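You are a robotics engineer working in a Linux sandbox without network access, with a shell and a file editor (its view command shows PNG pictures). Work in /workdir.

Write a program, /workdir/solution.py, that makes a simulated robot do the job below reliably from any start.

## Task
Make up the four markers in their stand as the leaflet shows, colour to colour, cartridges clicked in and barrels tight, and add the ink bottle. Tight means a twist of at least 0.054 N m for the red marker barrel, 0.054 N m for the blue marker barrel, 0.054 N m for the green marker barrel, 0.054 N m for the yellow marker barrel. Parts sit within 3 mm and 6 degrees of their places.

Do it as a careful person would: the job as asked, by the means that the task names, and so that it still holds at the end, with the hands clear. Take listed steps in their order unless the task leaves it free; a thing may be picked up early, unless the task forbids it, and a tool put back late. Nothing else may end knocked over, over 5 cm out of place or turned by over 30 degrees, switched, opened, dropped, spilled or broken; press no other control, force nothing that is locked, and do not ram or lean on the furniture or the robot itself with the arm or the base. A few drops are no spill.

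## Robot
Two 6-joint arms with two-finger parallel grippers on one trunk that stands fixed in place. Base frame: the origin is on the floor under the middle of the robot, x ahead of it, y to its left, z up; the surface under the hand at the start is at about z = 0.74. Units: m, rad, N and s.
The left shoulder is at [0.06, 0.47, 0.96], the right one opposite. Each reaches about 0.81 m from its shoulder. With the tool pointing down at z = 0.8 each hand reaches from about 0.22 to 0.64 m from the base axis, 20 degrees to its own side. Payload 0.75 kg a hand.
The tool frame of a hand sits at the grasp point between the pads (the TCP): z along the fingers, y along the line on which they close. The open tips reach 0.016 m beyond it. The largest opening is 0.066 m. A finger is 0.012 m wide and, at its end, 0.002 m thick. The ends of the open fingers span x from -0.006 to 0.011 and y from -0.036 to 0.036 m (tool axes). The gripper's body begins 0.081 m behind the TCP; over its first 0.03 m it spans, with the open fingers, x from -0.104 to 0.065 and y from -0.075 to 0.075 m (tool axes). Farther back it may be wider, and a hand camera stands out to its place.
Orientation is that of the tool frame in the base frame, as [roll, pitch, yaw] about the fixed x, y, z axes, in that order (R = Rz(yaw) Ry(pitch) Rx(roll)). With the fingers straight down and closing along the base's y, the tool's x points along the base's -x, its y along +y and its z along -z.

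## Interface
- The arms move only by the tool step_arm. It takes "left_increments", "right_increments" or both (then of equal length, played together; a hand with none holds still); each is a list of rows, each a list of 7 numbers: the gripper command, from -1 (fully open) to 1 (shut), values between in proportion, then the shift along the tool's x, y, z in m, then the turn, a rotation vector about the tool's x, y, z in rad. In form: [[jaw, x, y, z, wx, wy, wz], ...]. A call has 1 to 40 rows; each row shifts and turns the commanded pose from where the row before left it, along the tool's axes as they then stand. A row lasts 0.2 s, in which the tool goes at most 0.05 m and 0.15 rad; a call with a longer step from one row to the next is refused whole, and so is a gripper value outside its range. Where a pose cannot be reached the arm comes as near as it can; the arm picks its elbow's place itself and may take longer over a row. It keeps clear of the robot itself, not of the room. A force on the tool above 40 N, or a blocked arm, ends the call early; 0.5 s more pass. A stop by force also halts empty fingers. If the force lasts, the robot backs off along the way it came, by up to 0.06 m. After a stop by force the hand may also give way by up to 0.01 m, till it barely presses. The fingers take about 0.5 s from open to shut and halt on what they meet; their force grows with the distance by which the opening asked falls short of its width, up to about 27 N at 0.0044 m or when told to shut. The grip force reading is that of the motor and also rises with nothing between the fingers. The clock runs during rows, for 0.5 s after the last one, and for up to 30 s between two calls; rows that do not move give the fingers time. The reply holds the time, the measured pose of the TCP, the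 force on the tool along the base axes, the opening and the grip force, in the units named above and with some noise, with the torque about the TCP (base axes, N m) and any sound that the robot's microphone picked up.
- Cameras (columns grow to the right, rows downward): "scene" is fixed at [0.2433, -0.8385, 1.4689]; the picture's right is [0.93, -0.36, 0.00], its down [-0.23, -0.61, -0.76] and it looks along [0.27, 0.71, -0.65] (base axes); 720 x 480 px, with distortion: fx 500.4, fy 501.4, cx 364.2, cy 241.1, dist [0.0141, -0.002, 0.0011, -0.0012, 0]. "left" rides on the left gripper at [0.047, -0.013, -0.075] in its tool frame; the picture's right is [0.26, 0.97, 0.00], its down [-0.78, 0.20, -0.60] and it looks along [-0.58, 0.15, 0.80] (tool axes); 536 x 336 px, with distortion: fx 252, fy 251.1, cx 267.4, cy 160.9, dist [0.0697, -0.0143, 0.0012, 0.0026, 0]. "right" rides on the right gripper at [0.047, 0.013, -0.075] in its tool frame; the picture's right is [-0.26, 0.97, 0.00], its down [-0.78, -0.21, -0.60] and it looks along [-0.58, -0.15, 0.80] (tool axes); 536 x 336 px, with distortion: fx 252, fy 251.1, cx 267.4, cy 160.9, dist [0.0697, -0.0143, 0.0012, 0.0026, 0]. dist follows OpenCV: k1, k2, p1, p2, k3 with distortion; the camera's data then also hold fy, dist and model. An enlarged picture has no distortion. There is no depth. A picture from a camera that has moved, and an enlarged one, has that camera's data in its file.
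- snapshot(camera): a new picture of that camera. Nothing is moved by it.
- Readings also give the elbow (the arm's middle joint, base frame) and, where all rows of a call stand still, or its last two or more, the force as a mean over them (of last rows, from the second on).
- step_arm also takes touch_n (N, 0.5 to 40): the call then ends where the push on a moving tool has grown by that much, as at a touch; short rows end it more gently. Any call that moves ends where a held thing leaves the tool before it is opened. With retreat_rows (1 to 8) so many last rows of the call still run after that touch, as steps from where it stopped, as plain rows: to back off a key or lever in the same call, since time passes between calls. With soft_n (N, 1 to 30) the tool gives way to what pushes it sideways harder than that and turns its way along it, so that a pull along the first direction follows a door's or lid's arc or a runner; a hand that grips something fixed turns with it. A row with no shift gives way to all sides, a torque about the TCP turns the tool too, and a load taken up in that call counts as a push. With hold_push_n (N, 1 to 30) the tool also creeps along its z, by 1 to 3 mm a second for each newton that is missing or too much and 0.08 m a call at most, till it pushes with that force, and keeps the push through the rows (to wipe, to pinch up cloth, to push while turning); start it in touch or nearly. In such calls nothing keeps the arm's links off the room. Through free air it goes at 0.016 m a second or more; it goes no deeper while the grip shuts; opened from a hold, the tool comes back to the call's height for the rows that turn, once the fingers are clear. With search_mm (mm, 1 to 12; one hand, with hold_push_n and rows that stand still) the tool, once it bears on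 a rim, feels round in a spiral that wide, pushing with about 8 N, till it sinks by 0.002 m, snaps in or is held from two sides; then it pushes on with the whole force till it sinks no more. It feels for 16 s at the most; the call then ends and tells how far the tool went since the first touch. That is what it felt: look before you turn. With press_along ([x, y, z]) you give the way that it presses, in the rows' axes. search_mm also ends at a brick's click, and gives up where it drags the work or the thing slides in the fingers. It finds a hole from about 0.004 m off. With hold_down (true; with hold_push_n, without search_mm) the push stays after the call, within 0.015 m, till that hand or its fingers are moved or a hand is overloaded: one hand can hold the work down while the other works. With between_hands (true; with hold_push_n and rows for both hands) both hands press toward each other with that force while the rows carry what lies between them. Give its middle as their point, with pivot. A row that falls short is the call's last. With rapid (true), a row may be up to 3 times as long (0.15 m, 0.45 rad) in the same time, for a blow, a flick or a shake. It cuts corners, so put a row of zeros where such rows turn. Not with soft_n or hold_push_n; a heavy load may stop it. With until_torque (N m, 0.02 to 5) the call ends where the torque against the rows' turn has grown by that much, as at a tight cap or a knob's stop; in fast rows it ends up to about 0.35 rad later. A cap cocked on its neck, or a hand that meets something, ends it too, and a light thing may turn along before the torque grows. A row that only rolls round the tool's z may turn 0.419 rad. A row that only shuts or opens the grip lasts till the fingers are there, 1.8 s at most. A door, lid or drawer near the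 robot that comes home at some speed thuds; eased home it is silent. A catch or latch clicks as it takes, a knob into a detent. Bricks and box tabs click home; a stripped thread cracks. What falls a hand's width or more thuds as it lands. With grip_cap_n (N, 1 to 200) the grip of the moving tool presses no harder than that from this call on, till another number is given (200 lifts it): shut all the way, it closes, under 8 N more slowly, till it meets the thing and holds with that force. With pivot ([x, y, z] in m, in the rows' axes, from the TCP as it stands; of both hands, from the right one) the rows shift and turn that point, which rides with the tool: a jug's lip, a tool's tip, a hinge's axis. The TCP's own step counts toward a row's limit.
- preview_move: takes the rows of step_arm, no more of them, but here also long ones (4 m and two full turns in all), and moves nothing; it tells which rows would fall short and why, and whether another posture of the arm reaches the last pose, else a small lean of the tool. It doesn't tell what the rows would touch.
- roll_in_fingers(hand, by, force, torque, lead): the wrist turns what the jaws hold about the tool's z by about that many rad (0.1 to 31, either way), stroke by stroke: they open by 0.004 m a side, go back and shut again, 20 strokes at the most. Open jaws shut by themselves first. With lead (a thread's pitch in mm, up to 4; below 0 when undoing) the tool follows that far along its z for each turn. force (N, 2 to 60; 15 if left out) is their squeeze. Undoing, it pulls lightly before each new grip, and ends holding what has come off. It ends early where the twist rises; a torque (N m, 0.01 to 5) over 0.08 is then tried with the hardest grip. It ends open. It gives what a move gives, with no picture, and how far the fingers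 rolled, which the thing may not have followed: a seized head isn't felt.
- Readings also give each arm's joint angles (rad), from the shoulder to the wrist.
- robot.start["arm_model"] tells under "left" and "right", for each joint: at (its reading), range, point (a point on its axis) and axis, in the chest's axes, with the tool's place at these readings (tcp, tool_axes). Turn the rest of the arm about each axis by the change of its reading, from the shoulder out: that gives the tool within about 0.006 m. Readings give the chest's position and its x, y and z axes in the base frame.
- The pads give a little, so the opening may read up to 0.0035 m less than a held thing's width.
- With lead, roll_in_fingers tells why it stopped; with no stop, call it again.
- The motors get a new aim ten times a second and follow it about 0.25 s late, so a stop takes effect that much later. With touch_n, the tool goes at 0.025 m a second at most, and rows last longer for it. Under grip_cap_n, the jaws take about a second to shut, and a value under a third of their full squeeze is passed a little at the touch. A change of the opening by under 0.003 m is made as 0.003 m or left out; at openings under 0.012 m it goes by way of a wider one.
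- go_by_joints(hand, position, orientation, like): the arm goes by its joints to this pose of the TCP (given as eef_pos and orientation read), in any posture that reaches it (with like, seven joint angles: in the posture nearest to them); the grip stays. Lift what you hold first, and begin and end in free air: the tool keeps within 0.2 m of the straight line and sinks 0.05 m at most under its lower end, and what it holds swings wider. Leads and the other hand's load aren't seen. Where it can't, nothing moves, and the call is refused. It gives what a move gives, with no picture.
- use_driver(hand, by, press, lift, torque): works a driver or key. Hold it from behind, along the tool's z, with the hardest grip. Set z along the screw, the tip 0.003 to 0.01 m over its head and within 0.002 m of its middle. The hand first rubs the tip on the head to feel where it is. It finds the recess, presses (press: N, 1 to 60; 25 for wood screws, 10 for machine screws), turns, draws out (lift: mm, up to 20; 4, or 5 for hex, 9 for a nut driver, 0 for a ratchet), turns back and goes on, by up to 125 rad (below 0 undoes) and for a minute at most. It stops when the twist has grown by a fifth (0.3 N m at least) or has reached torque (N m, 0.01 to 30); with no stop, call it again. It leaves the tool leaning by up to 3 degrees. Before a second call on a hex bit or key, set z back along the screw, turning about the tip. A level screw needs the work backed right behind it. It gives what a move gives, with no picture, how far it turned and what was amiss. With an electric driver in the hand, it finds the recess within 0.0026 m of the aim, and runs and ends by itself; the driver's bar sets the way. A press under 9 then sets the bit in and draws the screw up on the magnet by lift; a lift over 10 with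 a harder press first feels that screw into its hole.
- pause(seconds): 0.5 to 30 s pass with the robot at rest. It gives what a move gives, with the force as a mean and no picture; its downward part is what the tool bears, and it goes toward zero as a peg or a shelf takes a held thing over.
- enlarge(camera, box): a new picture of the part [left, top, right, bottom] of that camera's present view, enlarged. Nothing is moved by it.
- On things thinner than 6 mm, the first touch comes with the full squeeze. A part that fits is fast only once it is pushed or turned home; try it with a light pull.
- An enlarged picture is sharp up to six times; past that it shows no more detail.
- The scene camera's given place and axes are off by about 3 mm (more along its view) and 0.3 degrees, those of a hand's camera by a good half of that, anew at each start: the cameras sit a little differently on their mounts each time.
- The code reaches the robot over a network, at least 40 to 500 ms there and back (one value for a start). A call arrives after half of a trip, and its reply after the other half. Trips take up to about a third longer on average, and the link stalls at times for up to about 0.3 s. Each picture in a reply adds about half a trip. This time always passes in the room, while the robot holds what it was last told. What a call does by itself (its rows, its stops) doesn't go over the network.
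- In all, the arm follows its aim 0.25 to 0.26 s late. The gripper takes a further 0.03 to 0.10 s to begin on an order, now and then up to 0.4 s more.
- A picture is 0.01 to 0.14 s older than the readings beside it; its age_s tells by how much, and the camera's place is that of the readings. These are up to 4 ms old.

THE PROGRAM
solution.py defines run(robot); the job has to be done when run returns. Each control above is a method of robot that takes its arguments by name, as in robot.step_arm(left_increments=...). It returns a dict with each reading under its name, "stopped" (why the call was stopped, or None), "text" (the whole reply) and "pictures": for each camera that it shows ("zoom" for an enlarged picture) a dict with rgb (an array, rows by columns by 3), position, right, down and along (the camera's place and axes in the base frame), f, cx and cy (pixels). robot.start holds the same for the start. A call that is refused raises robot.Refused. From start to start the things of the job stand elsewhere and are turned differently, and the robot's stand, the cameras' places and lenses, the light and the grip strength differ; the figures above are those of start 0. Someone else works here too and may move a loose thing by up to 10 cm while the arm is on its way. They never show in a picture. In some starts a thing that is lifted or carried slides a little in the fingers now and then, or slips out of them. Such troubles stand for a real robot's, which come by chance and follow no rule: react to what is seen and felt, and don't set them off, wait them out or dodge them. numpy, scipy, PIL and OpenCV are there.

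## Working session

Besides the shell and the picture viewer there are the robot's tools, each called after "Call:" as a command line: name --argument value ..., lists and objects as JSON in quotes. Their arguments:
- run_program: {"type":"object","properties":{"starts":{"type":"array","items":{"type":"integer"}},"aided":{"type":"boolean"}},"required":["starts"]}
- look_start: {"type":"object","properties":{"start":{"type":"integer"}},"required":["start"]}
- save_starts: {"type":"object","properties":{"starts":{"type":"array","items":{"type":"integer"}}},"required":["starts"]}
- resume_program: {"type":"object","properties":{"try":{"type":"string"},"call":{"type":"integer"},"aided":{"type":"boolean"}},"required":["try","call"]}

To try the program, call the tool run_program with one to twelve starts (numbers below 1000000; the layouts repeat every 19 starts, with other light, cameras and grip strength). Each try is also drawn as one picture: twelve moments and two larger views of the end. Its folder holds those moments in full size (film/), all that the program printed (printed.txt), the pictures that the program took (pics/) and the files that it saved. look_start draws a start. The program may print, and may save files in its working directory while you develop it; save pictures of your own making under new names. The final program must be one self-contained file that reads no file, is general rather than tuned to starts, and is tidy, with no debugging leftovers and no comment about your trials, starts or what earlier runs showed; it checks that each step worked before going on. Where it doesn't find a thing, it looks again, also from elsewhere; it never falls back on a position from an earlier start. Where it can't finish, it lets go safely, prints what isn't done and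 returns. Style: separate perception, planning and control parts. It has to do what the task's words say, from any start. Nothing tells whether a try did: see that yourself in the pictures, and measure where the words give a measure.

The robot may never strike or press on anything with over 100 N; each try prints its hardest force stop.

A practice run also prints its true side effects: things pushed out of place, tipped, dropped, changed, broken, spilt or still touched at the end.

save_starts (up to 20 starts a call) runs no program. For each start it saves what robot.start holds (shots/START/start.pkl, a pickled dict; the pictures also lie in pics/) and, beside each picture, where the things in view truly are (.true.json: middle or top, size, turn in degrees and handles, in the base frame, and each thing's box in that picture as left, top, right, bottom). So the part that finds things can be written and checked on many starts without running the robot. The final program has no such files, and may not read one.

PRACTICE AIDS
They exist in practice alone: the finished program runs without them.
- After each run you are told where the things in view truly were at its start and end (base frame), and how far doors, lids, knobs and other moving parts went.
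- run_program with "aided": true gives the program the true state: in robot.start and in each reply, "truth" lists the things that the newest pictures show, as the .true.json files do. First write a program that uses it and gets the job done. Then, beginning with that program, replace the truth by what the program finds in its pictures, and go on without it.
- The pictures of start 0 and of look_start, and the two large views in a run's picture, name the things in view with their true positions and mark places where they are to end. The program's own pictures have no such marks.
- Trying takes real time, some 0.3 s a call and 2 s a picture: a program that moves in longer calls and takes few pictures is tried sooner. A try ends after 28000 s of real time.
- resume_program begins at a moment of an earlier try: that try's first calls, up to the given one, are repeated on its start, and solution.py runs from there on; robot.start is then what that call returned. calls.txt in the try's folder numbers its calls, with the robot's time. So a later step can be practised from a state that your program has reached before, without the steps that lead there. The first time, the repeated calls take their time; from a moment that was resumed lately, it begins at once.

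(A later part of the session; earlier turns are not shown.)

```bash
cd /workdir && cat src/h_hand.py
```

```text
# ======================================================================
# Control: an arm at work in the scene, looking, taking and putting
# ======================================================================

GENTLE_GRIP, FULL_GRIP = 5, 200
SUNK = {NIB: 0.031, CARTRIDGE: 0.010, BARREL: 0.0, BOTTLE: 0.013}   # the height up to which a seated part is hidden
SCREWING_PAD = np.array([0.0012, 0.0, 0.013])   # nearly on the wrist's axis, yet well within the pads
WRIST_SWEEP = 2.7
TIGHT = 0.16   # N m at the wrist's motor: the twist asked for, the joint's friction and a margin


class Hand:
    """An arm with its camera in the scene. `held` is the part in its fingers, `grasp` that part's pose in the tool."""

    def __init__(self, arm, scene):
        self.arm, self.kin, self.scene = arm, arm.kin, scene
        self.side = float(np.sign(arm.kin.shoulder[1]))
        self.held = self.grasp = self.partner = None

    # ---- getting about

    def points(self):
        points = hand_points(self.arm.opening)
        return points if self.held is None else np.vstack([points, apply(self.grasp, self.held.shape.hull())])

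    def go(self, goal):
        """Go through free air to a tool pose or to joint angles."""
        q = self.kin.inverse(goal) if goal.ndim == 2 else goal
        others = arm_points(self.partner.kin, self.partner.arm.joints, self.partner.points())
        stations = None if q is None else route(self.kin, self.scene, self.arm.joints, q, self.points(), others)
        if stations is None:
            raise Trouble(f"no free way for the {self.arm.name} arm")
        self.arm.swing(*stations)

    def rest_joints(self):
        return self.kin.inverse(pose(pointing(0.0), [0.3, self.side * 0.55, 1.0]))

    def parked(self):
        return effort(self.rest_joints(), self.arm.joints) < 0.25

    def park(self):
        if not self.parked():
            self.go(self.rest_joints())

    def withdraw(self, distance):
        self.arm.glide(backed(self.arm.tool, distance), 0.01)

    def retreat(self):
        """Get into free air from wherever the hand is: empty fingers back off, a held part is lifted."""
        arm = self.arm
        if arm.opening < 0.004:
            self.held = None
        arm.relax()
        if not self.held and arm.jaw == 1 and arm.opening > 0.004:
            self.let_go()
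        for distance in (0.06, 0.04, 0.02):
            goal = raised(arm.tool, distance) if self.held else backed(arm.tool, distance)
            if self.kin.inverse(goal) is not None:
                arm.glide(goal, 0.008)
                return

    # ---- looking

    def best_lookout(self, poses, points):
        """Of some tool poses, the free one that shows the most of some points; earlier ones win a tie."""
        hand, scores = self.points(), []
        for rank, T in enumerate(poses):
            free = self.kin.inverse(T, 0.03) is not None and self.scene.clearance(apply(T, hand)) > 0.012
            scores.append(in_sight(self.arm.blank_view(T), points) - 0.01 * rank if free else -math.inf)
        if max(scores) < 0:
            raise Trouble("no free place to look from")
        return poses[int(np.argmax(scores))]

    def look_at(self, target, distance=0.28, unlike=()):
        """A picture of a place from the handiest viewpoint whose camera isn't near any of those in `unlike`."""
        if not self.held and self.arm.jaw > -1:
            self.arm.grip(FULL_OPENING)
        options = viewpoints(self.kin, self.arm.mount, self.scene, target, [distance, 1.3 * distance], self.points())
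        if not options:
            return None
        here = self.arm.joints

        def cost(q):
            eye = (self.kin.forward(q) @ self.arm.mount)[:3, 3]
            likeness_of_views = sum(max(0.0, 1 - norm(eye - view.frame[:3, 3]) / 0.15) for view in unlike)
            return effort(q, here) + 8 * norm(eye - target) + 3 * likeness_of_views + 3 * angle_between(eye - target, EZ)

        self.go(min(options, key=cost))
        view = self.arm.look()
        return hiding(view, [(self.held.shape, view.tool @ self.grasp)]) if self.held else view

    def sightings(self, count=7):
        """See the stand from very different postures; the same pictures show the camera's seat and its white."""
        arm, views = self.arm, []
        options = viewpoints(self.kin, arm.mount, self.scene, self.scene.stand[:3, 3], (0.23, 0.3, 0.38), self.points())
        for q in varied_tour(options, arm.joints, count) if options else []:
            self.go(q)
            views.append(arm.look())
        if views:
            arm.mount, arm.white = camera_mount(views, arm.given_mount), np.median([view.white for view in views], 0)
        for view in views:
            arm.corrected(view).white = arm.white
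            dbg("calib", view, None, None)
        return views, [Sighting(self.kin, view, fit) for view in views for fit in [find_stand(view)] if fit]

    def stand_in(self, view, slack=0.004):
        """The stand's exact pose in a picture, where it has to be about where it was; the scene learns of it."""
        scene = self.scene
        things = [(part.shape, part.T) for part in scene.things() if part.in_stand]
        things += [(self.held.shape, view.tool @ self.grasp)] if self.held else []
        reach = slack * view.focal[0] / norm(view.frame[:3, 3] - scene.stand[:3, 3])
        fit = fit_outline([hiding(view, things)], lambda eye: stand_outline(eye, scene.filled()), scene.stand,
                          [slack, slack, 0.002, 0.008, 0.008, 5 * slack], (2 * reach + 4, reach + 3, 4, 3, 2))
        dbg("stand", view, fit, scene.stand)
        if fit.support < 0.45 or fit.count < 60:
            raise Trouble("the stand isn't where it was")
        scene.put_stand(fit.T)
        return fit.T

    def view_stand(self, tool):
        """See the stand from a little above and behind a tool pose, with the hand turned as it is there."""
        ahead = unit((tool @ self.arm.mount)[:3, 2] * [1, 1, 0])
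        poses = [pose(p=EZ * up - ahead * back) @ tool for up in (0.03, 0.05, 0.015) for back in (0.0, 0.04, 0.08, 0.12)]
        marks = [[x, y, 0] for x in np.linspace(-0.12, 0.12, 7) for y in (-0.035, 0.0, 0.035)]
        self.go(self.best_lookout(poses, apply(self.scene.stand, marks)))
        self.stand_in(self.arm.look(), 0.006)

    def check_held(self):
        """See how the held part sits in the fingers."""
        part, arm = self.held, self.arm
        if arm.opening < 0.004:
            self.held = None
            raise Trouble(f"the {part.name} isn't in the fingers")
        view = arm.look(apply(arm.tool @ self.grasp, part.shape.hull(0.01)), 4.0)
        fit = find_held(view, part.shape, part.colour, self.grasp)
        dbg("held", view, fit, view.tool @ self.grasp, part)
        if fit.support < 0.35:
            raise Trouble(f"the {part.name} isn't held as it should be")
        self.grasp = inv(view.tool) @ fit.T

    def inspect(self, part, tool):
        """Look closely at a loose part and its neighbours, with the hand turned as it will take it."""
        arm, scene = self.arm, self.scene
        around = apply(part.T, part.shape.hull(0.008))
        offsets = [(x, 0.0, -back) for back in (0.06, 0.09, 0.13) for x in (0.02, 0.0, 0.04)]
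        self.go(self.best_lookout([tool @ shift(*offset) for offset in offsets], around))
        view = arm.look(apply(part.T, part.shape.hull(0.03)), 3.0)
        fits = find_parts(view, part.shape, part.colour, scene.floors_near, lambda point: norm(point - part.middle) < 0.06)
        dbg("inspect", view, fits[0] if fits else None, part.T, part)
        if not fits or fits[0].support < 0.55 or norm(apply(fits[0].T, EZ * part.shape.length / 2) - part.middle) > 0.012:
            part.lose()
            raise Trouble(f"the {part.name} isn't where it was")
        scene.rest(part, fits[0].T, close=True)
        for other in scene.things():
            if other is not part and not other.in_stand and norm(other.middle - part.middle) < 0.08:
                fit = fit_part([view], other.shape, other.colour, other.T, (0.004, 0.001, 0.02), 0.005)
                if fit.support > 0.6 and fit.count > 20:
                    scene.rest(other, fit.T)
        scene.add_collars(find_collars(view, scene.on_board))

    # ---- taking and letting go

    def take(self, part, pick):
        """Close in along the fingers, pinch the part and lift it."""
        arm, tool = self.arm, pick.tool
        arm.grip(pick.opening)
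        self.go(backed(tool, 0.04))
        arm.glide(backed(tool, 0.02), 0.01)
        arm.settle(backed(tool, 0.02), PAD, (0.0008, 0.0008, 0.003), tries=3)
        sheathed = part.shape is CARTRIDGE and part.upright
        if sheathed:   # come to it from below, so that no joint has to reverse while it is drawn out of its collar
            arm.glide(raised(tool, -0.005), 0.006)
        arm.glide(tool, 0.006)
        gap = arm.settle(tool, PAD, (0.001, 0.001, 0.004) if sheathed else (0.0015, 0.0015, 0.001), 0.04, tries=3, free=False)
        dbg("take", arm, tool)
        if norm(gap) > (0.006 if sheathed else 0.004):
            raise Trouble(f"the fingers didn't get to the {part.name}")
        arm.grip(0.0, 2, grip_cap_n=GENTLE_GRIP if pick.leave is not None else FULL_GRIP)
        dbg("shut", arm, tool)
        self.held, self.grasp = part, inv(arm.tool) @ part.T
        if part.upright and part.shape in (CARTRIDGE, BARREL) and self.scene.on_board(part.middle):
            self.scene.add_collars([pose(p=part.T[:3, 3])])   # its collar or peg stays behind
        part.lose()
        up = raised(arm.tool, GRIPS[part.shape][3])
        arm.glide(up, 0.006)
        dbg("lifted", arm, up)

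    def receive(self):
        """Take over the part that the other hand holds."""
        giver, arm, part = self.partner, self.arm, self.partner.held
        for _ in range(3):   # the part may shift in the fingers on the way
            given = giver.grasp
            way = best_handover(giver.kin, self.kin, self.scene, part, given)
            if way is None:
                raise Trouble(f"the {part.name} can't be handed over as it is held")
            giver.go(way[1])
            giver.check_held()
            change = untwist(inv(given) @ giver.grasp)
            if norm(change[:3]) < 0.003 and norm(change[3:]) < 0.14:
                break
        T, grasp = giver.arm.tool @ giver.grasp, way[2]
        arm.grip(2 * part.shape.radius + MEETING_SLACK)
        self.go(backed(T @ inv(grasp), 0.08))
        for back in (0.04, 0.022):
            arm.glide(backed(T @ inv(grasp), back), 0.01)
            view = arm.look(apply(T, part.shape.hull(0.008)), 4.0)
            view.hidden = np.maximum(view.hidden, finger_mask(view, giver.arm.tool, giver.arm.opening))
            fit = fit_part([view], part.shape, part.colour, T, (0.002, 0.002, 0.015), 0.004, (-1, 1))
            dbg("meet", view, fit, T, part)
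            if fit.support > 0.5:
                T = fit.T
        tool = T @ inv(grasp)
        arm.settle(backed(tool, 0.02), PAD, tries=3)
        arm.glide(tool, 0.006)
        if norm(arm.settle(tool, PAD, (0.001, 0.001, 0.001), 0.04, tries=3, free=False)) < 0.004:
            arm.grip(0.0, 2, grip_cap_n=FULL_GRIP)
        dbg("received", arm, tool)
        if not 0.004 < arm.opening < 2 * part.shape.radius + 0.004:
            raise Trouble(f"the {arm.name} hand didn't get hold of the {part.name}")
        self.held, self.grasp = part, inv(arm.tool) @ T
        giver.let_go()
        giver.withdraw(0.07)
        self.check_held()

    def put_down(self, T):
        """Leave the held part on the table or a board."""
        part, arm, tool = self.held, self.arm, raised(T, 0.0007) @ inv(self.grasp)
        self.go(raised(tool, 0.03))
        arm.glide(tool, 0.006)
        arm.settle(tool, PAD, (0.004, 0.004, 0.001), 0.06, tries=2, free=False)
        left = arm.tool @ self.grasp
        self.let_go()
        self.scene.rest(part, left)
        self.withdraw(0.03)

    def let_go(self, slack=0.01):
        self.arm.grip(self.arm.opening + slack, 3)
        self.held = None

    # ---- sliding the stand

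    def shove(self, stroke):
        arm, (start, touch, end) = self.arm, stroke.tools(stroke.R)
        arm.grip(0.0, grip_cap_n=GENTLE_GRIP)
        self.go(raised(start, 0.05))
        over = raised(start, STAND_TOP + 0.008 - stroke.start[2])
        arm.glide(over, 0.008)
        arm.settle(over, FINGERTIP, (0.0015, 0.0015, 0.003), 0.04, tries=3)
        arm.glide(start, 0.005)
        dbg("down", arm, start)
        arm.drag(end, FINGERTIP, 4.0 if stroke.in_hole else 0.0)
        self.scene.put_stand(stroke.stand)
        free = pose(p=start[:3, 3] - touch[:3, 3]) @ arm.tool
        arm.glide(free, 0.008)
        arm.glide(raised(free, 0.06), 0.01)

    # ---- putting a part into the stand

    def approach_seat(self):
        """Bring the held part to over its seat. Returns its pose when seated, in the stand's frame."""
        part, scene = self.held, self.scene
        seating = best_seating(self.kin, scene, part, self.grasp)
        if seating is None:
            raise Trouble(f"the {part.name} can't be put in as it is held")
        place, height = inv(scene.stand) @ seating[1] @ self.grasp, entry_height(part.shape) + HOVER
        self.view_stand(raised(seating[1], height))
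        self.go(raised(scene.stand @ place, height + 0.008) @ inv(self.grasp))
        self.check_held()
        return place

    def align(self, place, foot):
        """See the stand from just over the entry and steer the held part's foot. Returns the tool's pose when seated."""
        arm, height = self.arm, entry_height(self.held.shape) + HOVER
        arm.glide(raised(self.scene.stand @ place, height) @ inv(self.grasp), 0.005)
        goal = raised(self.stand_in(arm.look(), 0.003) @ place, height) @ inv(self.grasp)
        arm.settle(goal, foot, (0.0007, 0.0007, 0.003), 0.025)
        dbg("align", arm, goal)
        return raised(goal, -height)

    def insert(self):
        """Put the held part into its seat, feeling for the way in, and let go of it."""
        part, arm = self.held, self.arm
        place = self.approach_seat()
        foot = apply(self.grasp, EZ * (NIB_POINT if part.shape is NIB else 0.0))
        seated = self.align(place, foot)
        for height in {NIB: [0.015], BARREL: [entry_height(BARREL) - 0.008, 0.014]}.get(part.shape, []):
            arm.glide(raised(seated, height), 0.005)
            if arm.settle(raised(seated, height), foot, (0.0008, 0.0008, 0.003), tries=3, free=False)[2] < -0.004:
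                break
        arm.link.heard = ""
        for _ in range(2):
            text = arm.feel(-EZ, 5, search_mm=3)
            dbg("felt", arm, seated);dbg("said", said(text))
            short = apply(arm.tool, foot)[2] - apply(seated, foot)[2]
            if short < (0.008 if part.shape is BARREL else 0.005):
                break
        if short > 0.008:
            raise Trouble(f"the {part.name} didn't go in")
        part.clicked = "snap" in arm.link.heard
        arm.relax()
        self.let_go()
        self.scene.put_in(part)
        self.withdraw(0.05)

    def check_seat(self, part):
        """See that a part is in its seat, and how far above its lowest place. If it isn't, the scene learns so."""
        scene, arm, shape = self.scene, self.arm, part.shape
        self.view_stand(raised(arm.tool, -0.02))
        seat = scene.seat(part)
        view = arm.look(apply(seat, shape.hull(0.03)), 3.0)
        eye = view.frame[:3, 3]
        view = hiding(view, [(other.shape, other.T) for other in scene.things() if other.colour != part.colour
                             and other.in_stand and norm(other.T[:2, 3] - eye[:2]) < norm(seat[:2, 3] - eye[:2])])
        fits = [fit_part([view], shape, part.colour, raised(turned(seat, roll), up), (0.001, 0.003, 0.06), 0.004,
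                         (SUNK[shape] - up, 1.0))
                for up in (0.0, 0.005, 0.011) for roll in np.radians([0, 30] if shape is NIB else [0])]
        fit = max(fits, key=lambda fit: fit.support - 0.1 * fit.rms)
        dbg("seat", view, fit, seat, part)
        offset = apply(inv(seat) @ fit.T, EZ * shape.length / 2) - EZ * shape.length / 2
        if fit.support < 0.45:
            part.lose()
            raise Trouble(f"the {part.name} doesn't show in its seat")
        if offset[2] > (0.0075 if shape is BARREL else 0.0035) or norm(offset[:2]) > 0.005:
            part.T, part.in_stand = fit.T, False
            raise Trouble(f"the {part.name} isn't down in its seat")
        return offset[2]

    # ---- fastening a part that is in its seat

    def come_down_on(self, part, height, pad, wrist=None):
        """Bring the open fingers round the top of a seated part, along its axis. Returns the tool's pose there."""
        arm, scene, here = self.arm, self.scene, self.arm.joints
        options = picks(self.kin, scene, part, 0, height)
        if not options:
            raise Trouble(f"the {part.name} is out of reach")
        pick = max(options, key=lambda pick: pick.merit - effort(self.kin.inverse(pick.tool), here))
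        spin = 0.0 if wrist is None else wrist - self.kin.sense * self.kin.inverse(pick.tool)[5]
        place = inv(scene.stand) @ turned(pick.tool @ pose(p=PAD), spin) @ pose(p=-pad)
        arm.grip(pick.width + 0.012)
        self.view_stand(raised(scene.stand @ place, 0.02))
        tool = scene.stand @ place
        self.go(backed(tool, 0.04))
        arm.glide(backed(tool, 0.022), 0.008)
        arm.settle(backed(tool, 0.022), pad, (0.0008, 0.0008, 0.003), tries=3)
        arm.glide(tool, 0.006)
        arm.settle(tool, pad, (0.0008, 0.0008, 0.003), tries=3, free=False)
        dbg("above", arm, tool)
        return tool

    def close_on(self, part):
        self.arm.grip(0.0, 2, grip_cap_n=FULL_GRIP)
        if abs(self.arm.opening - 2 * part.shape.radius + 0.0012) > 0.003:
            raise Trouble(f"the fingers didn't close on the {part.name}")

    def click_in(self, part):
        """Press a cartridge into its nib, harder and harder, until it is heard to snap."""
        arm = self.arm
        tool = self.come_down_on(part, 0.054, PAD)
        self.close_on(part)
        arm.link.heard = ""
        for force in (6, 10, 14, 18, 22, 26):
            arm.push(-EZ * force, PAD, 3, 2)
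            dbg(f"push {force}", arm, tool)
            if "snap" in arm.link.heard or arm.tool[2, 3] < tool[2, 3] - 0.012:
                break
        part.clicked = "snap" in arm.link.heard
        arm.relax()
        self.let_go()
        self.withdraw(0.05)
        if not part.clicked:
            raise Trouble(f"the {part.name} didn't click")

    def tightened(self):
        """Twist on in small steps; whether what the fingers hold then stands up to the full twist."""
        for _ in range(10):
            self.arm.roll(0.012, 0.1, 3)
            dbg("twist", round(self.arm.twist_felt(), 3))
            if self.arm.twist_felt() > TIGHT:
                return True
        return False

    def screw_on(self, part):
        """Turn a barrel stroke by stroke until it is tight."""
        arm, sense, total, tight = self.arm, self.kin.sense, 0.0, False
        tool = self.come_down_on(part, 0.068, SCREWING_PAD, -WRIST_SWEEP)
        for _ in range(8):
            self.close_on(part)
            arm.push(-EZ * 2.0, SCREWING_PAD)
            start = arm.joints[5]
            while not tight and sense * arm.joints[5] < WRIST_SWEEP - 0.2:
                ran = arm.roll(WRIST_SWEEP - sense * arm.joints[5], 0.1, until_torque=0.12)
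                dbg("rolled", arm, tool);dbg("said", said(arm.link.state["text"]), arm.twist_felt())
                tight = (not ran or arm.twist_felt() > 0.1) and self.tightened()
                if arm.opening < 0.012:
                    raise Trouble(f"the {part.name} slipped from the fingers")
            total += abs(arm.joints[5] - start)
            arm.relax()
            self.let_go()
            if tight:
                break
            arm.roll(-WRIST_SWEEP - sense * arm.joints[5], 0.14)
            arm.settle(tool, SCREWING_PAD, (0.001, 0.001, 0.003), 0.05, tries=3, free=False)
        dbg("screwed", total, tight)
        self.withdraw(0.05)
        if not tight:
            raise Trouble(f"the {part.name} didn't get tight")
```

```bash
cd /workdir && cat src/i_job.py; cat exp/base3.py; cat exp/f1.py
```

```text
# ======================================================================
# The job
# ======================================================================

UPRIGHT_REACH, LEANING_REACH = 0.58, 0.725   # from a shoulder, with the fingers straight down and leaning
SETBACKS = 7   # per part, before it is given up


class Job:
    """The left hand fetches nibs and cartridges; the right one, which reaches the stand upright, does the rest."""

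    def __init__(self, robot):
        self.link, self.scene = Link(robot), Scene()
        chest = np.array(robot.start["chest position"], float)
        self.hands = [Hand(Arm(self.link, name, Kinematics(robot.start["arm_model"][name], chest)), self.scene)
                      for name in ("left", "right")]
        self.left, self.right = self.hands
        self.left.partner, self.right.partner = self.right, self.left
        self.arms = [hand.kin for hand in self.hands]
        self.home, self.current, self.strokes = None, None, 0

    def working(self, hand):
        """A hand, with the other one out of its way."""
        hand.partner.park()
        return hand

    def hand_of(self, kin):
        return self.working(self.hands[self.arms.index(kin)])

    # ---- finding things

    def scene_view(self):
        view = View(self.link.call("snapshot", camera="scene")["pictures"]["scene"])
        view.white = white_of(view)
        return view

    def look_at(self, target, unlike=()):
        """A picture of a place by the hand that is nearer to it, or else by the other; None if neither can."""
        for hand in sorted(self.hands, key=lambda hand: norm(target - hand.kin.shoulder)):
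            view = self.working(hand).look_at(target, unlike=unlike)
            if view:
                return view
        return None

    def locate_stand(self, hand=None):
        """Find the stand, first about where it was and then all over the table."""
        scene, views = self.scene, []
        places = [scene.stand[:3, 3]] * 2 + [np.array([x, y, STAND_TOP]) for x in (0.42, 0.55) for y in (0.0, -0.15, 0.15)]
        for place in places:
            view = hand.look_at(place) if hand and not views else self.look_at(place, views)
            fit = view and find_stand(view, scene.filled())
            dbg("locate", view, fit, scene.stand)
            if fit:
                scene.put_stand(fit.T)
                return
            views += [view] if view else []
            hand = None
        raise Trouble("the stand isn't to be found")

    def calibrate_arms(self):
        """Learn both arms' errors from the stand. Returns the pictures taken."""
        scene = self.scene
        scene.stand = stand_pose([0.5, 0.0, 0.0])
        for hand in self.hands:
            hand.park()
        fit = find_stand(self.scene_view())
        if fit:
            scene.put_stand(fit.T)
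        else:
            self.locate_stand()
        for _ in range(3):
            seen = [self.working(hand).sightings() for hand in self.hands]
            if all(len(sightings) >= 4 for _, sightings in seen):
                group = [sighting for _, sightings in seen for sighting in sightings]
                place = calibrate([group])[0]
                misfits = [norm(sighting.misfit(place)) for sighting in group]
                dbg("calibrated", place, np.round(misfits, 1))
                if np.percentile(misfits, 80) < 8:
                    scene.put_stand(stand_pose(place))
                    return [hand.arm.corrected(view) for hand, (views, _) in zip(self.hands, seen) for view in views]
                for kin in self.arms:
                    kin.set_errors(np.zeros(18))
            self.locate_stand()
        raise Trouble("the arms couldn't be calibrated")

    def survey(self, earlier):
        """Find the boards, the parts on them and the table's edge."""
        scene, every = self.scene, list(earlier)
        for hand, shapes in ((self.right, (BARREL, BOTTLE)), (self.left, (NIB, CARTRIDGE))):
            self.working(hand)
            views = [view for y in (0.25, 0.45) for view in [hand.look_at(np.array([0.45, hand.side * y, BOARD_TOP]), 0.36)] if view]
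            fit = find_board(views, hand.side)
            board = fit.T if fit else shift(0.45, hand.side * 0.35, BOARD_TOP)
            for x, y in ((-0.11, -0.06), (-0.11, 0.06), (0.03, 0.06), (0.03, -0.06)):
                views += [view for view in [hand.look_at(apply(board, [x, y, 0.0]), unlike=views[2:])] if view]
            fit = find_board(views, hand.side)
            if fit:
                scene.boards[hand.side] = stand_pose(place_of(fit.T)) @ shift(z=BOARD_TOP - STAND_TOP)
                scene.back = max(scene.back, fit.T[0, 3] + BOARD_HALF[0] + 0.06)
            for view in views: dbg("survey", view, None, None)
            self.take_stock(views[2:], [part for part in scene.parts.values() if part.shape in shapes])
            for view in views[2:]:
                scene.add_collars(find_collars(view, scene.on_board))
            every += views
        front = find_front(every)
        scene.front = front if front else min([board[0, 3] - BOARD_HALF[0] for board in scene.boards.values()], default=0.3)
        scene.unseen, self.home = 0.0, scene.stand
        dbg("front", front, scene.back)

    def take_stock(self, views, parts):
        """Place each of some missing parts where the pictures show it best and no other part is."""
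        scene = self.scene
        found = [(fit, part) for part in parts
                 for fit in agreed_parts(views, part.shape, part.colour, scene.floors_near, scene.in_work_area)]
        for fit, part in sorted(found, key=lambda pair: -pair[0].score):
            middle = apply(fit.T, EZ * part.shape.length / 2)
            taken = any(other.colour == part.colour and other.shape is not COLLAR and norm(other.middle - middle) < 0.03
                        for other in scene.things())
            if part.T is None and fit.score > 0.2 and not taken:
                scene.rest(part, fit.T)
                dbg("stock", part, fit.score)

    def search(self, part):
        """Look for a missing part, first where it last was and then farther and farther from there."""
        scene, views = self.scene, []
        last = scene.stand[:3, 3] if part.last_seen is None else part.last_seen
        last = np.array([*last[:2], BOARD_TOP])
        places = sorted((np.array([x, y, BOARD_TOP]) for x in (scene.front + 0.08, scene.front + 0.25)
                         for y in np.arange(-0.6, 0.61, 0.15)), key=lambda place: norm(place - last))
        for place in [last] + places:
            for _ in range(2):
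                view = self.look_at(place, views[-1:])
                views += [view] if view else []
                if view: dbg("search", view, None, None)
            self.take_stock(views[-2:], [part])
            if part.T is not None:
                return
        part.setbacks += 3
        raise Trouble(f"the {part.name} isn't to be found")

    # ---- the steps

    def slide_stand(self, shortfall):
        """Slide the stand, with whichever hands are free, until a measure of its place is met. Returns whether it is."""
        scene = self.scene
        for _ in range(8):
            if shortfall(planar(scene.stand[:3, 3]), heading(scene.stand[:3, 0])) <= 0:
                return True
            stroke = next_stroke(scene, [hand.kin for hand in self.hands if not hand.held], shortfall)
            if stroke is None or self.strokes >= 30:
                break
            self.strokes += 1
            dbg("stroke", stroke)
            hand = self.hand_of(stroke.kin)
            hand.shove(stroke)
            self.locate_stand(hand)
        return False

    def fetch(self, parts):
        """Take up the handiest of some loose parts."""
        self.current, pick = best_move(self.arms, self.scene, parts)
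        if pick is None:
            self.current = part = min(parts, key=lambda part: part.setbacks)
            part.lose()
            raise Trouble(f"there is no way to take the {part.name}")
        part, hand = self.current, self.hand_of(pick.kin)
        hand.arm.grip(pick.opening)
        hand.inspect(part, pick.tool)
        pick = best_move(self.arms, self.scene, [part])[1]
        if pick is None:
            raise Trouble(f"there is no room to take the {part.name}")
        dbg("pick", part, pick)
        hand = self.hand_of(pick.kin)
        hand.take(part, pick)
        if pick.leave is None:
            hand.check_held()
        else:
            hand.put_down(pick.leave)

    def deliver(self, hand):
        """Bring the part that a hand holds to its seat, by way of the other hand if need be."""
        part = self.current = hand.held
        if best_seating(hand.kin, self.scene, part, hand.grasp) is None:
            self.working(hand).partner.receive()
            hand = hand.partner
        self.working(hand).insert()
        hand.check_seat(part)

    def fasten(self, part):
        self.current = part
        if part.shape is CARTRIDGE and not part.clicked:
            self.working(self.right).click_in(part)
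        elif part.shape is BARREL:
            self.working(self.right).screw_on(part)
            if self.right.check_seat(part) > 0.003:
                raise Trouble(f"the {part.name} is tight but not down")
        part.done = True
        dbg("done", part)

    def advance(self, parts):
        """Do the next thing toward getting some parts into the stand."""
        reaches = [(self.right.kin, UPRIGHT_REACH)]
        if not all(part.in_stand for part in self.scene.parts.values() if part.shape is CARTRIDGE):
            reaches.append((self.left.kin, LEANING_REACH))
        self.current = None
        self.slide_stand(within_reach(self.scene, reaches))
        holding = [hand for hand in self.hands if hand.held]
        seated = [part for part in parts if part.in_stand]
        missing = [part for part in parts if part.T is None]
        if holding:
            self.deliver(holding[0])
        elif seated:
            self.fasten(seated[0])
        elif missing:
            self.current = missing[0]
            self.search(missing[0])
        else:
            self.fetch(parts)

    def lay_down(self, hand):
        part = hand.held
        T = best_laying(hand.kin, self.scene, part, hand.grasp)
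        if T is None:
            raise Trouble(f"there is no place to leave the {part.name}")
        self.working(hand).put_down(T)
        part.lose()

    def recover(self, trouble):
        """Get both hands into free air and catch up with what has changed."""
        print(f"setback: {trouble}")
        dbg("trouble", trouble)
        if self.current:
            self.current.setbacks += 1
        for hand in sorted(self.hands, key=lambda hand: bool(hand.held)):
            if not hand.parked():
                hand.retreat()
        for hand in self.hands:
            hand.park()
        self.locate_stand()
        for hand in self.hands:
            if hand.held and hand.held.setbacks % 2 == 0:
                self.lay_down(hand)

    def due(self, shape):
        """The parts of a kind that are still to be fitted and can be."""
        under = {CARTRIDGE: NIB, BARREL: CARTRIDGE}.get(shape)
        return [part for part in self.scene.parts.values() if part.shape is shape and not part.done
                and part.setbacks < SETBACKS and (under is None or self.scene.parts[under, part.colour].done)]

    def attempt(self, step, *arguments):
        """Run a step; after a setback, recover. Returns whether the step went through."""
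        try:
            step(*arguments)
            return True
        except Trouble as trouble:
            try:
                self.recover(trouble)
            except Trouble as further:
                print(f"setback: {further}")
                dbg("trouble", further)
            return False

    def assemble(self):
        for shape in (NIB, CARTRIDGE, BARREL, BOTTLE):
            for _ in range(60):
                if not self.due(shape):
                    break
                self.attempt(self.advance, self.due(shape))
            dbg("stage", shape, self)

import pickle,time,traceback
np.set_printoptions(precision=4,suppress=True,linewidth=220)
_Link=Link
class Link(_Link):
    def __init__(s,robot): super().__init__(robot);s.truth={};s.n=0;s.nv=0;s.note(robot.start);K_[0]=s
    def note(s,r):
        for t in (r.get('truth') or []): s.truth[t['name']]=t
    def call(s,n,**k):
        s.n+=1;r=super().call(n,**k);s.note(r)
        for key in r:
            if 'reach' in key or 'hear' in key or 'stopped in' in key and 'it sank' not in r[key]: log('   !',s.n,key,r[key])
        return r
K_=[None];QUIET=set();LOG=[None]
def log(*a):
    if LOG[0] is None: LOG[0]=open('log.txt','w')
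    print(*a,file=LOG[0],flush=True)
def mm(T): return (untwist(T)*[1000,1000,1000,57.3,57.3,57.3]).round(1)
def keep(k,tag,v,**x):
    w=copy.copy(v);w.rgb=w.rgb.astype(np.uint8);w.maps={};w.hidden=None if w.hidden is None else w.hidden.astype(np.uint8)
    k.nv+=1;pickle.dump((tag,w.__dict__,x),open(f'view_{k.nv:03d}_{tag}.pkl','wb'))
def tru(k,n): t=k.truth.get(n);return t and (t['centre'],t['yaw'],t['tilt'])
def true_pose(t,K):
    c=np.array(t['centre'])
    if t['tilt']>45:
        z=-flat(np.radians(t['yaw']+90));x=np.cross(EZ,z);return pose(np.column_stack([x,np.cross(z,x),z]),c-z*K.length/2)
    return pose(rot(EZ*np.radians(t['yaw'])),c-EZ*K.length/2)
def rel(k,p):
    if p.name not in k.truth or 'marker stand' not in k.truth: return ''
    t=k.truth[p.name];s=k.truth['marker stand'];S=pose(rot(EZ*np.radians(s['yaw'])),np.array(s['centre'])+[0,0,.02])
    return ((apply(inv(S),t['centre'])-[SOCKET_X.get(p.colour,RECESS_X),0,p.shape.length/2+SEAT_HEIGHT[p.shape]])*1000).round(1).tolist(),round(wrap(t['yaw']-s['yaw'],60),1),t['tilt']
def said(text): return ' | '.join(l for l in text.splitlines() if not l.startswith(('left_','right_','chest','left joints','right joints','picture','time_s','truth')))[:500]
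def save(job,tag):
    k=job.link;r,s=k.robot,k.state;k.robot=k.state=None
    ids={id(x):n for n,x in dict(NIB=NIB,CARTRIDGE=CARTRIDGE,BARREL=BARREL,BOTTLE=BOTTLE,COLLAR=COLLAR).items()}
    class P(pickle.Pickler):
        def persistent_id(s,o):
            if isinstance(o,type) and o.__name__ in globals() and globals()[o.__name__] is o: return o.__name__
            return ids.get(id(o))
    P(open(f'state_{tag}.pkl','wb')).dump(job);k.robot,k.state=r,s;log('SAVED',tag,'call',k.n,k.state['time_s'])
def restore(robot,f):
    class U(pickle.Unpickler):
        def persistent_load(s,n): return globals()[n]
    job=U(open(f,'rb')).load();k=K_[0]=job.link;k.robot=robot;k.state=robot.start
    for h in job.hands: h.arm.aim_known=False
    return job
JOB=[None]
def dbg(tag,a,b=None,c=None,part=None):
    k=K_[0];head=f'{k.n} {tag}'
    if tag in QUIET: return
    if isinstance(a,Arm):
        T=a.tool;log(' ',head,a.name[0],'' if b is None else ((T[:3,3]-b[:3,3])*1000).round(1).tolist(),'lag',((a.aim-a.joints-a.friction(a.joints)[0])*1000).round().astype(int).tolist(),'w',a.opening)
    elif isinstance(a,View):
        keep(k,tag,a,T=b and b.T,kind=part and part.shape.kind,colour=part and part.colour,prior=c)
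        if c is not None: log(' ',head,f'v{k.nv}',b and (mm(inv(c)@b.T).tolist(),round(b.support,2),b.count),(rel(k,part) if tag=='seat' else tru(k,part.name) or '') if part else (tru(k,'marker stand') or '', b and place_of(b.T)) if tag=='locate' else '')
    elif tag=='stock':
        t=k.truth.get(a.name);log(' ',head,a.name,round(b,2),a.middle.round(3),'up' if a.upright else 'lying',t and ((a.middle-t['centre'])*1000).round())
    elif tag=='pick': log(head,a.name,'L' if b.kin.shoulder[1]>0 else 'R','merit',round(b.merit,2),'tilt',round(math.degrees(angle_between(b.tool[:3,2],-EZ))),'open',round(b.opening*1000),'RESTAGE' if b.leave is not None else '',k.state['time_s'])
    elif tag=='stroke':
        p=apply(inv(JOB[0].scene.stand),a.start);log(head,'L' if a.kin.shoulder[1]>0 else 'R',(('recess' if p[0]>0 else 'red') if a.in_hole else f'side {p.round(2)}'),(a.stations[1]-a.stations[0]).round(3),'lean',round(math.degrees(angle_between(a.R[:,2],-EZ))),'to',place_of(a.stand))
    elif tag=='done': log(head,a.name,rel(k,a),k.state['time_s'],'cpu',round(time.process_time()));save(JOB[0],a.name.replace(' ','_'))
    elif tag=='stage': pass
    elif tag=='trouble': log('TROUBLE',head,a,[f'{f.name}' for f in traceback.extract_tb(a.__traceback__)][1:]);print('   at call',k.n)
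    else: log(' ',head,a,b if b is not None else '')
def run(robot):
    job=JOB[0]=Job(robot);sc=job.scene
    job.survey(job.calibrate_arms());save(job,'survey')
    print(job.slide_stand(within_reach(sc,[(job.right.kin,UPRIGHT_REACH),(job.left.kin,LEANING_REACH)])),job.strokes,'front',sc.front,'missing',[p.name for p in sc.parts.values() if p.T is None],round(time.process_time()))
    for h in job.hands: h.park()
    save(job,'slid')
```

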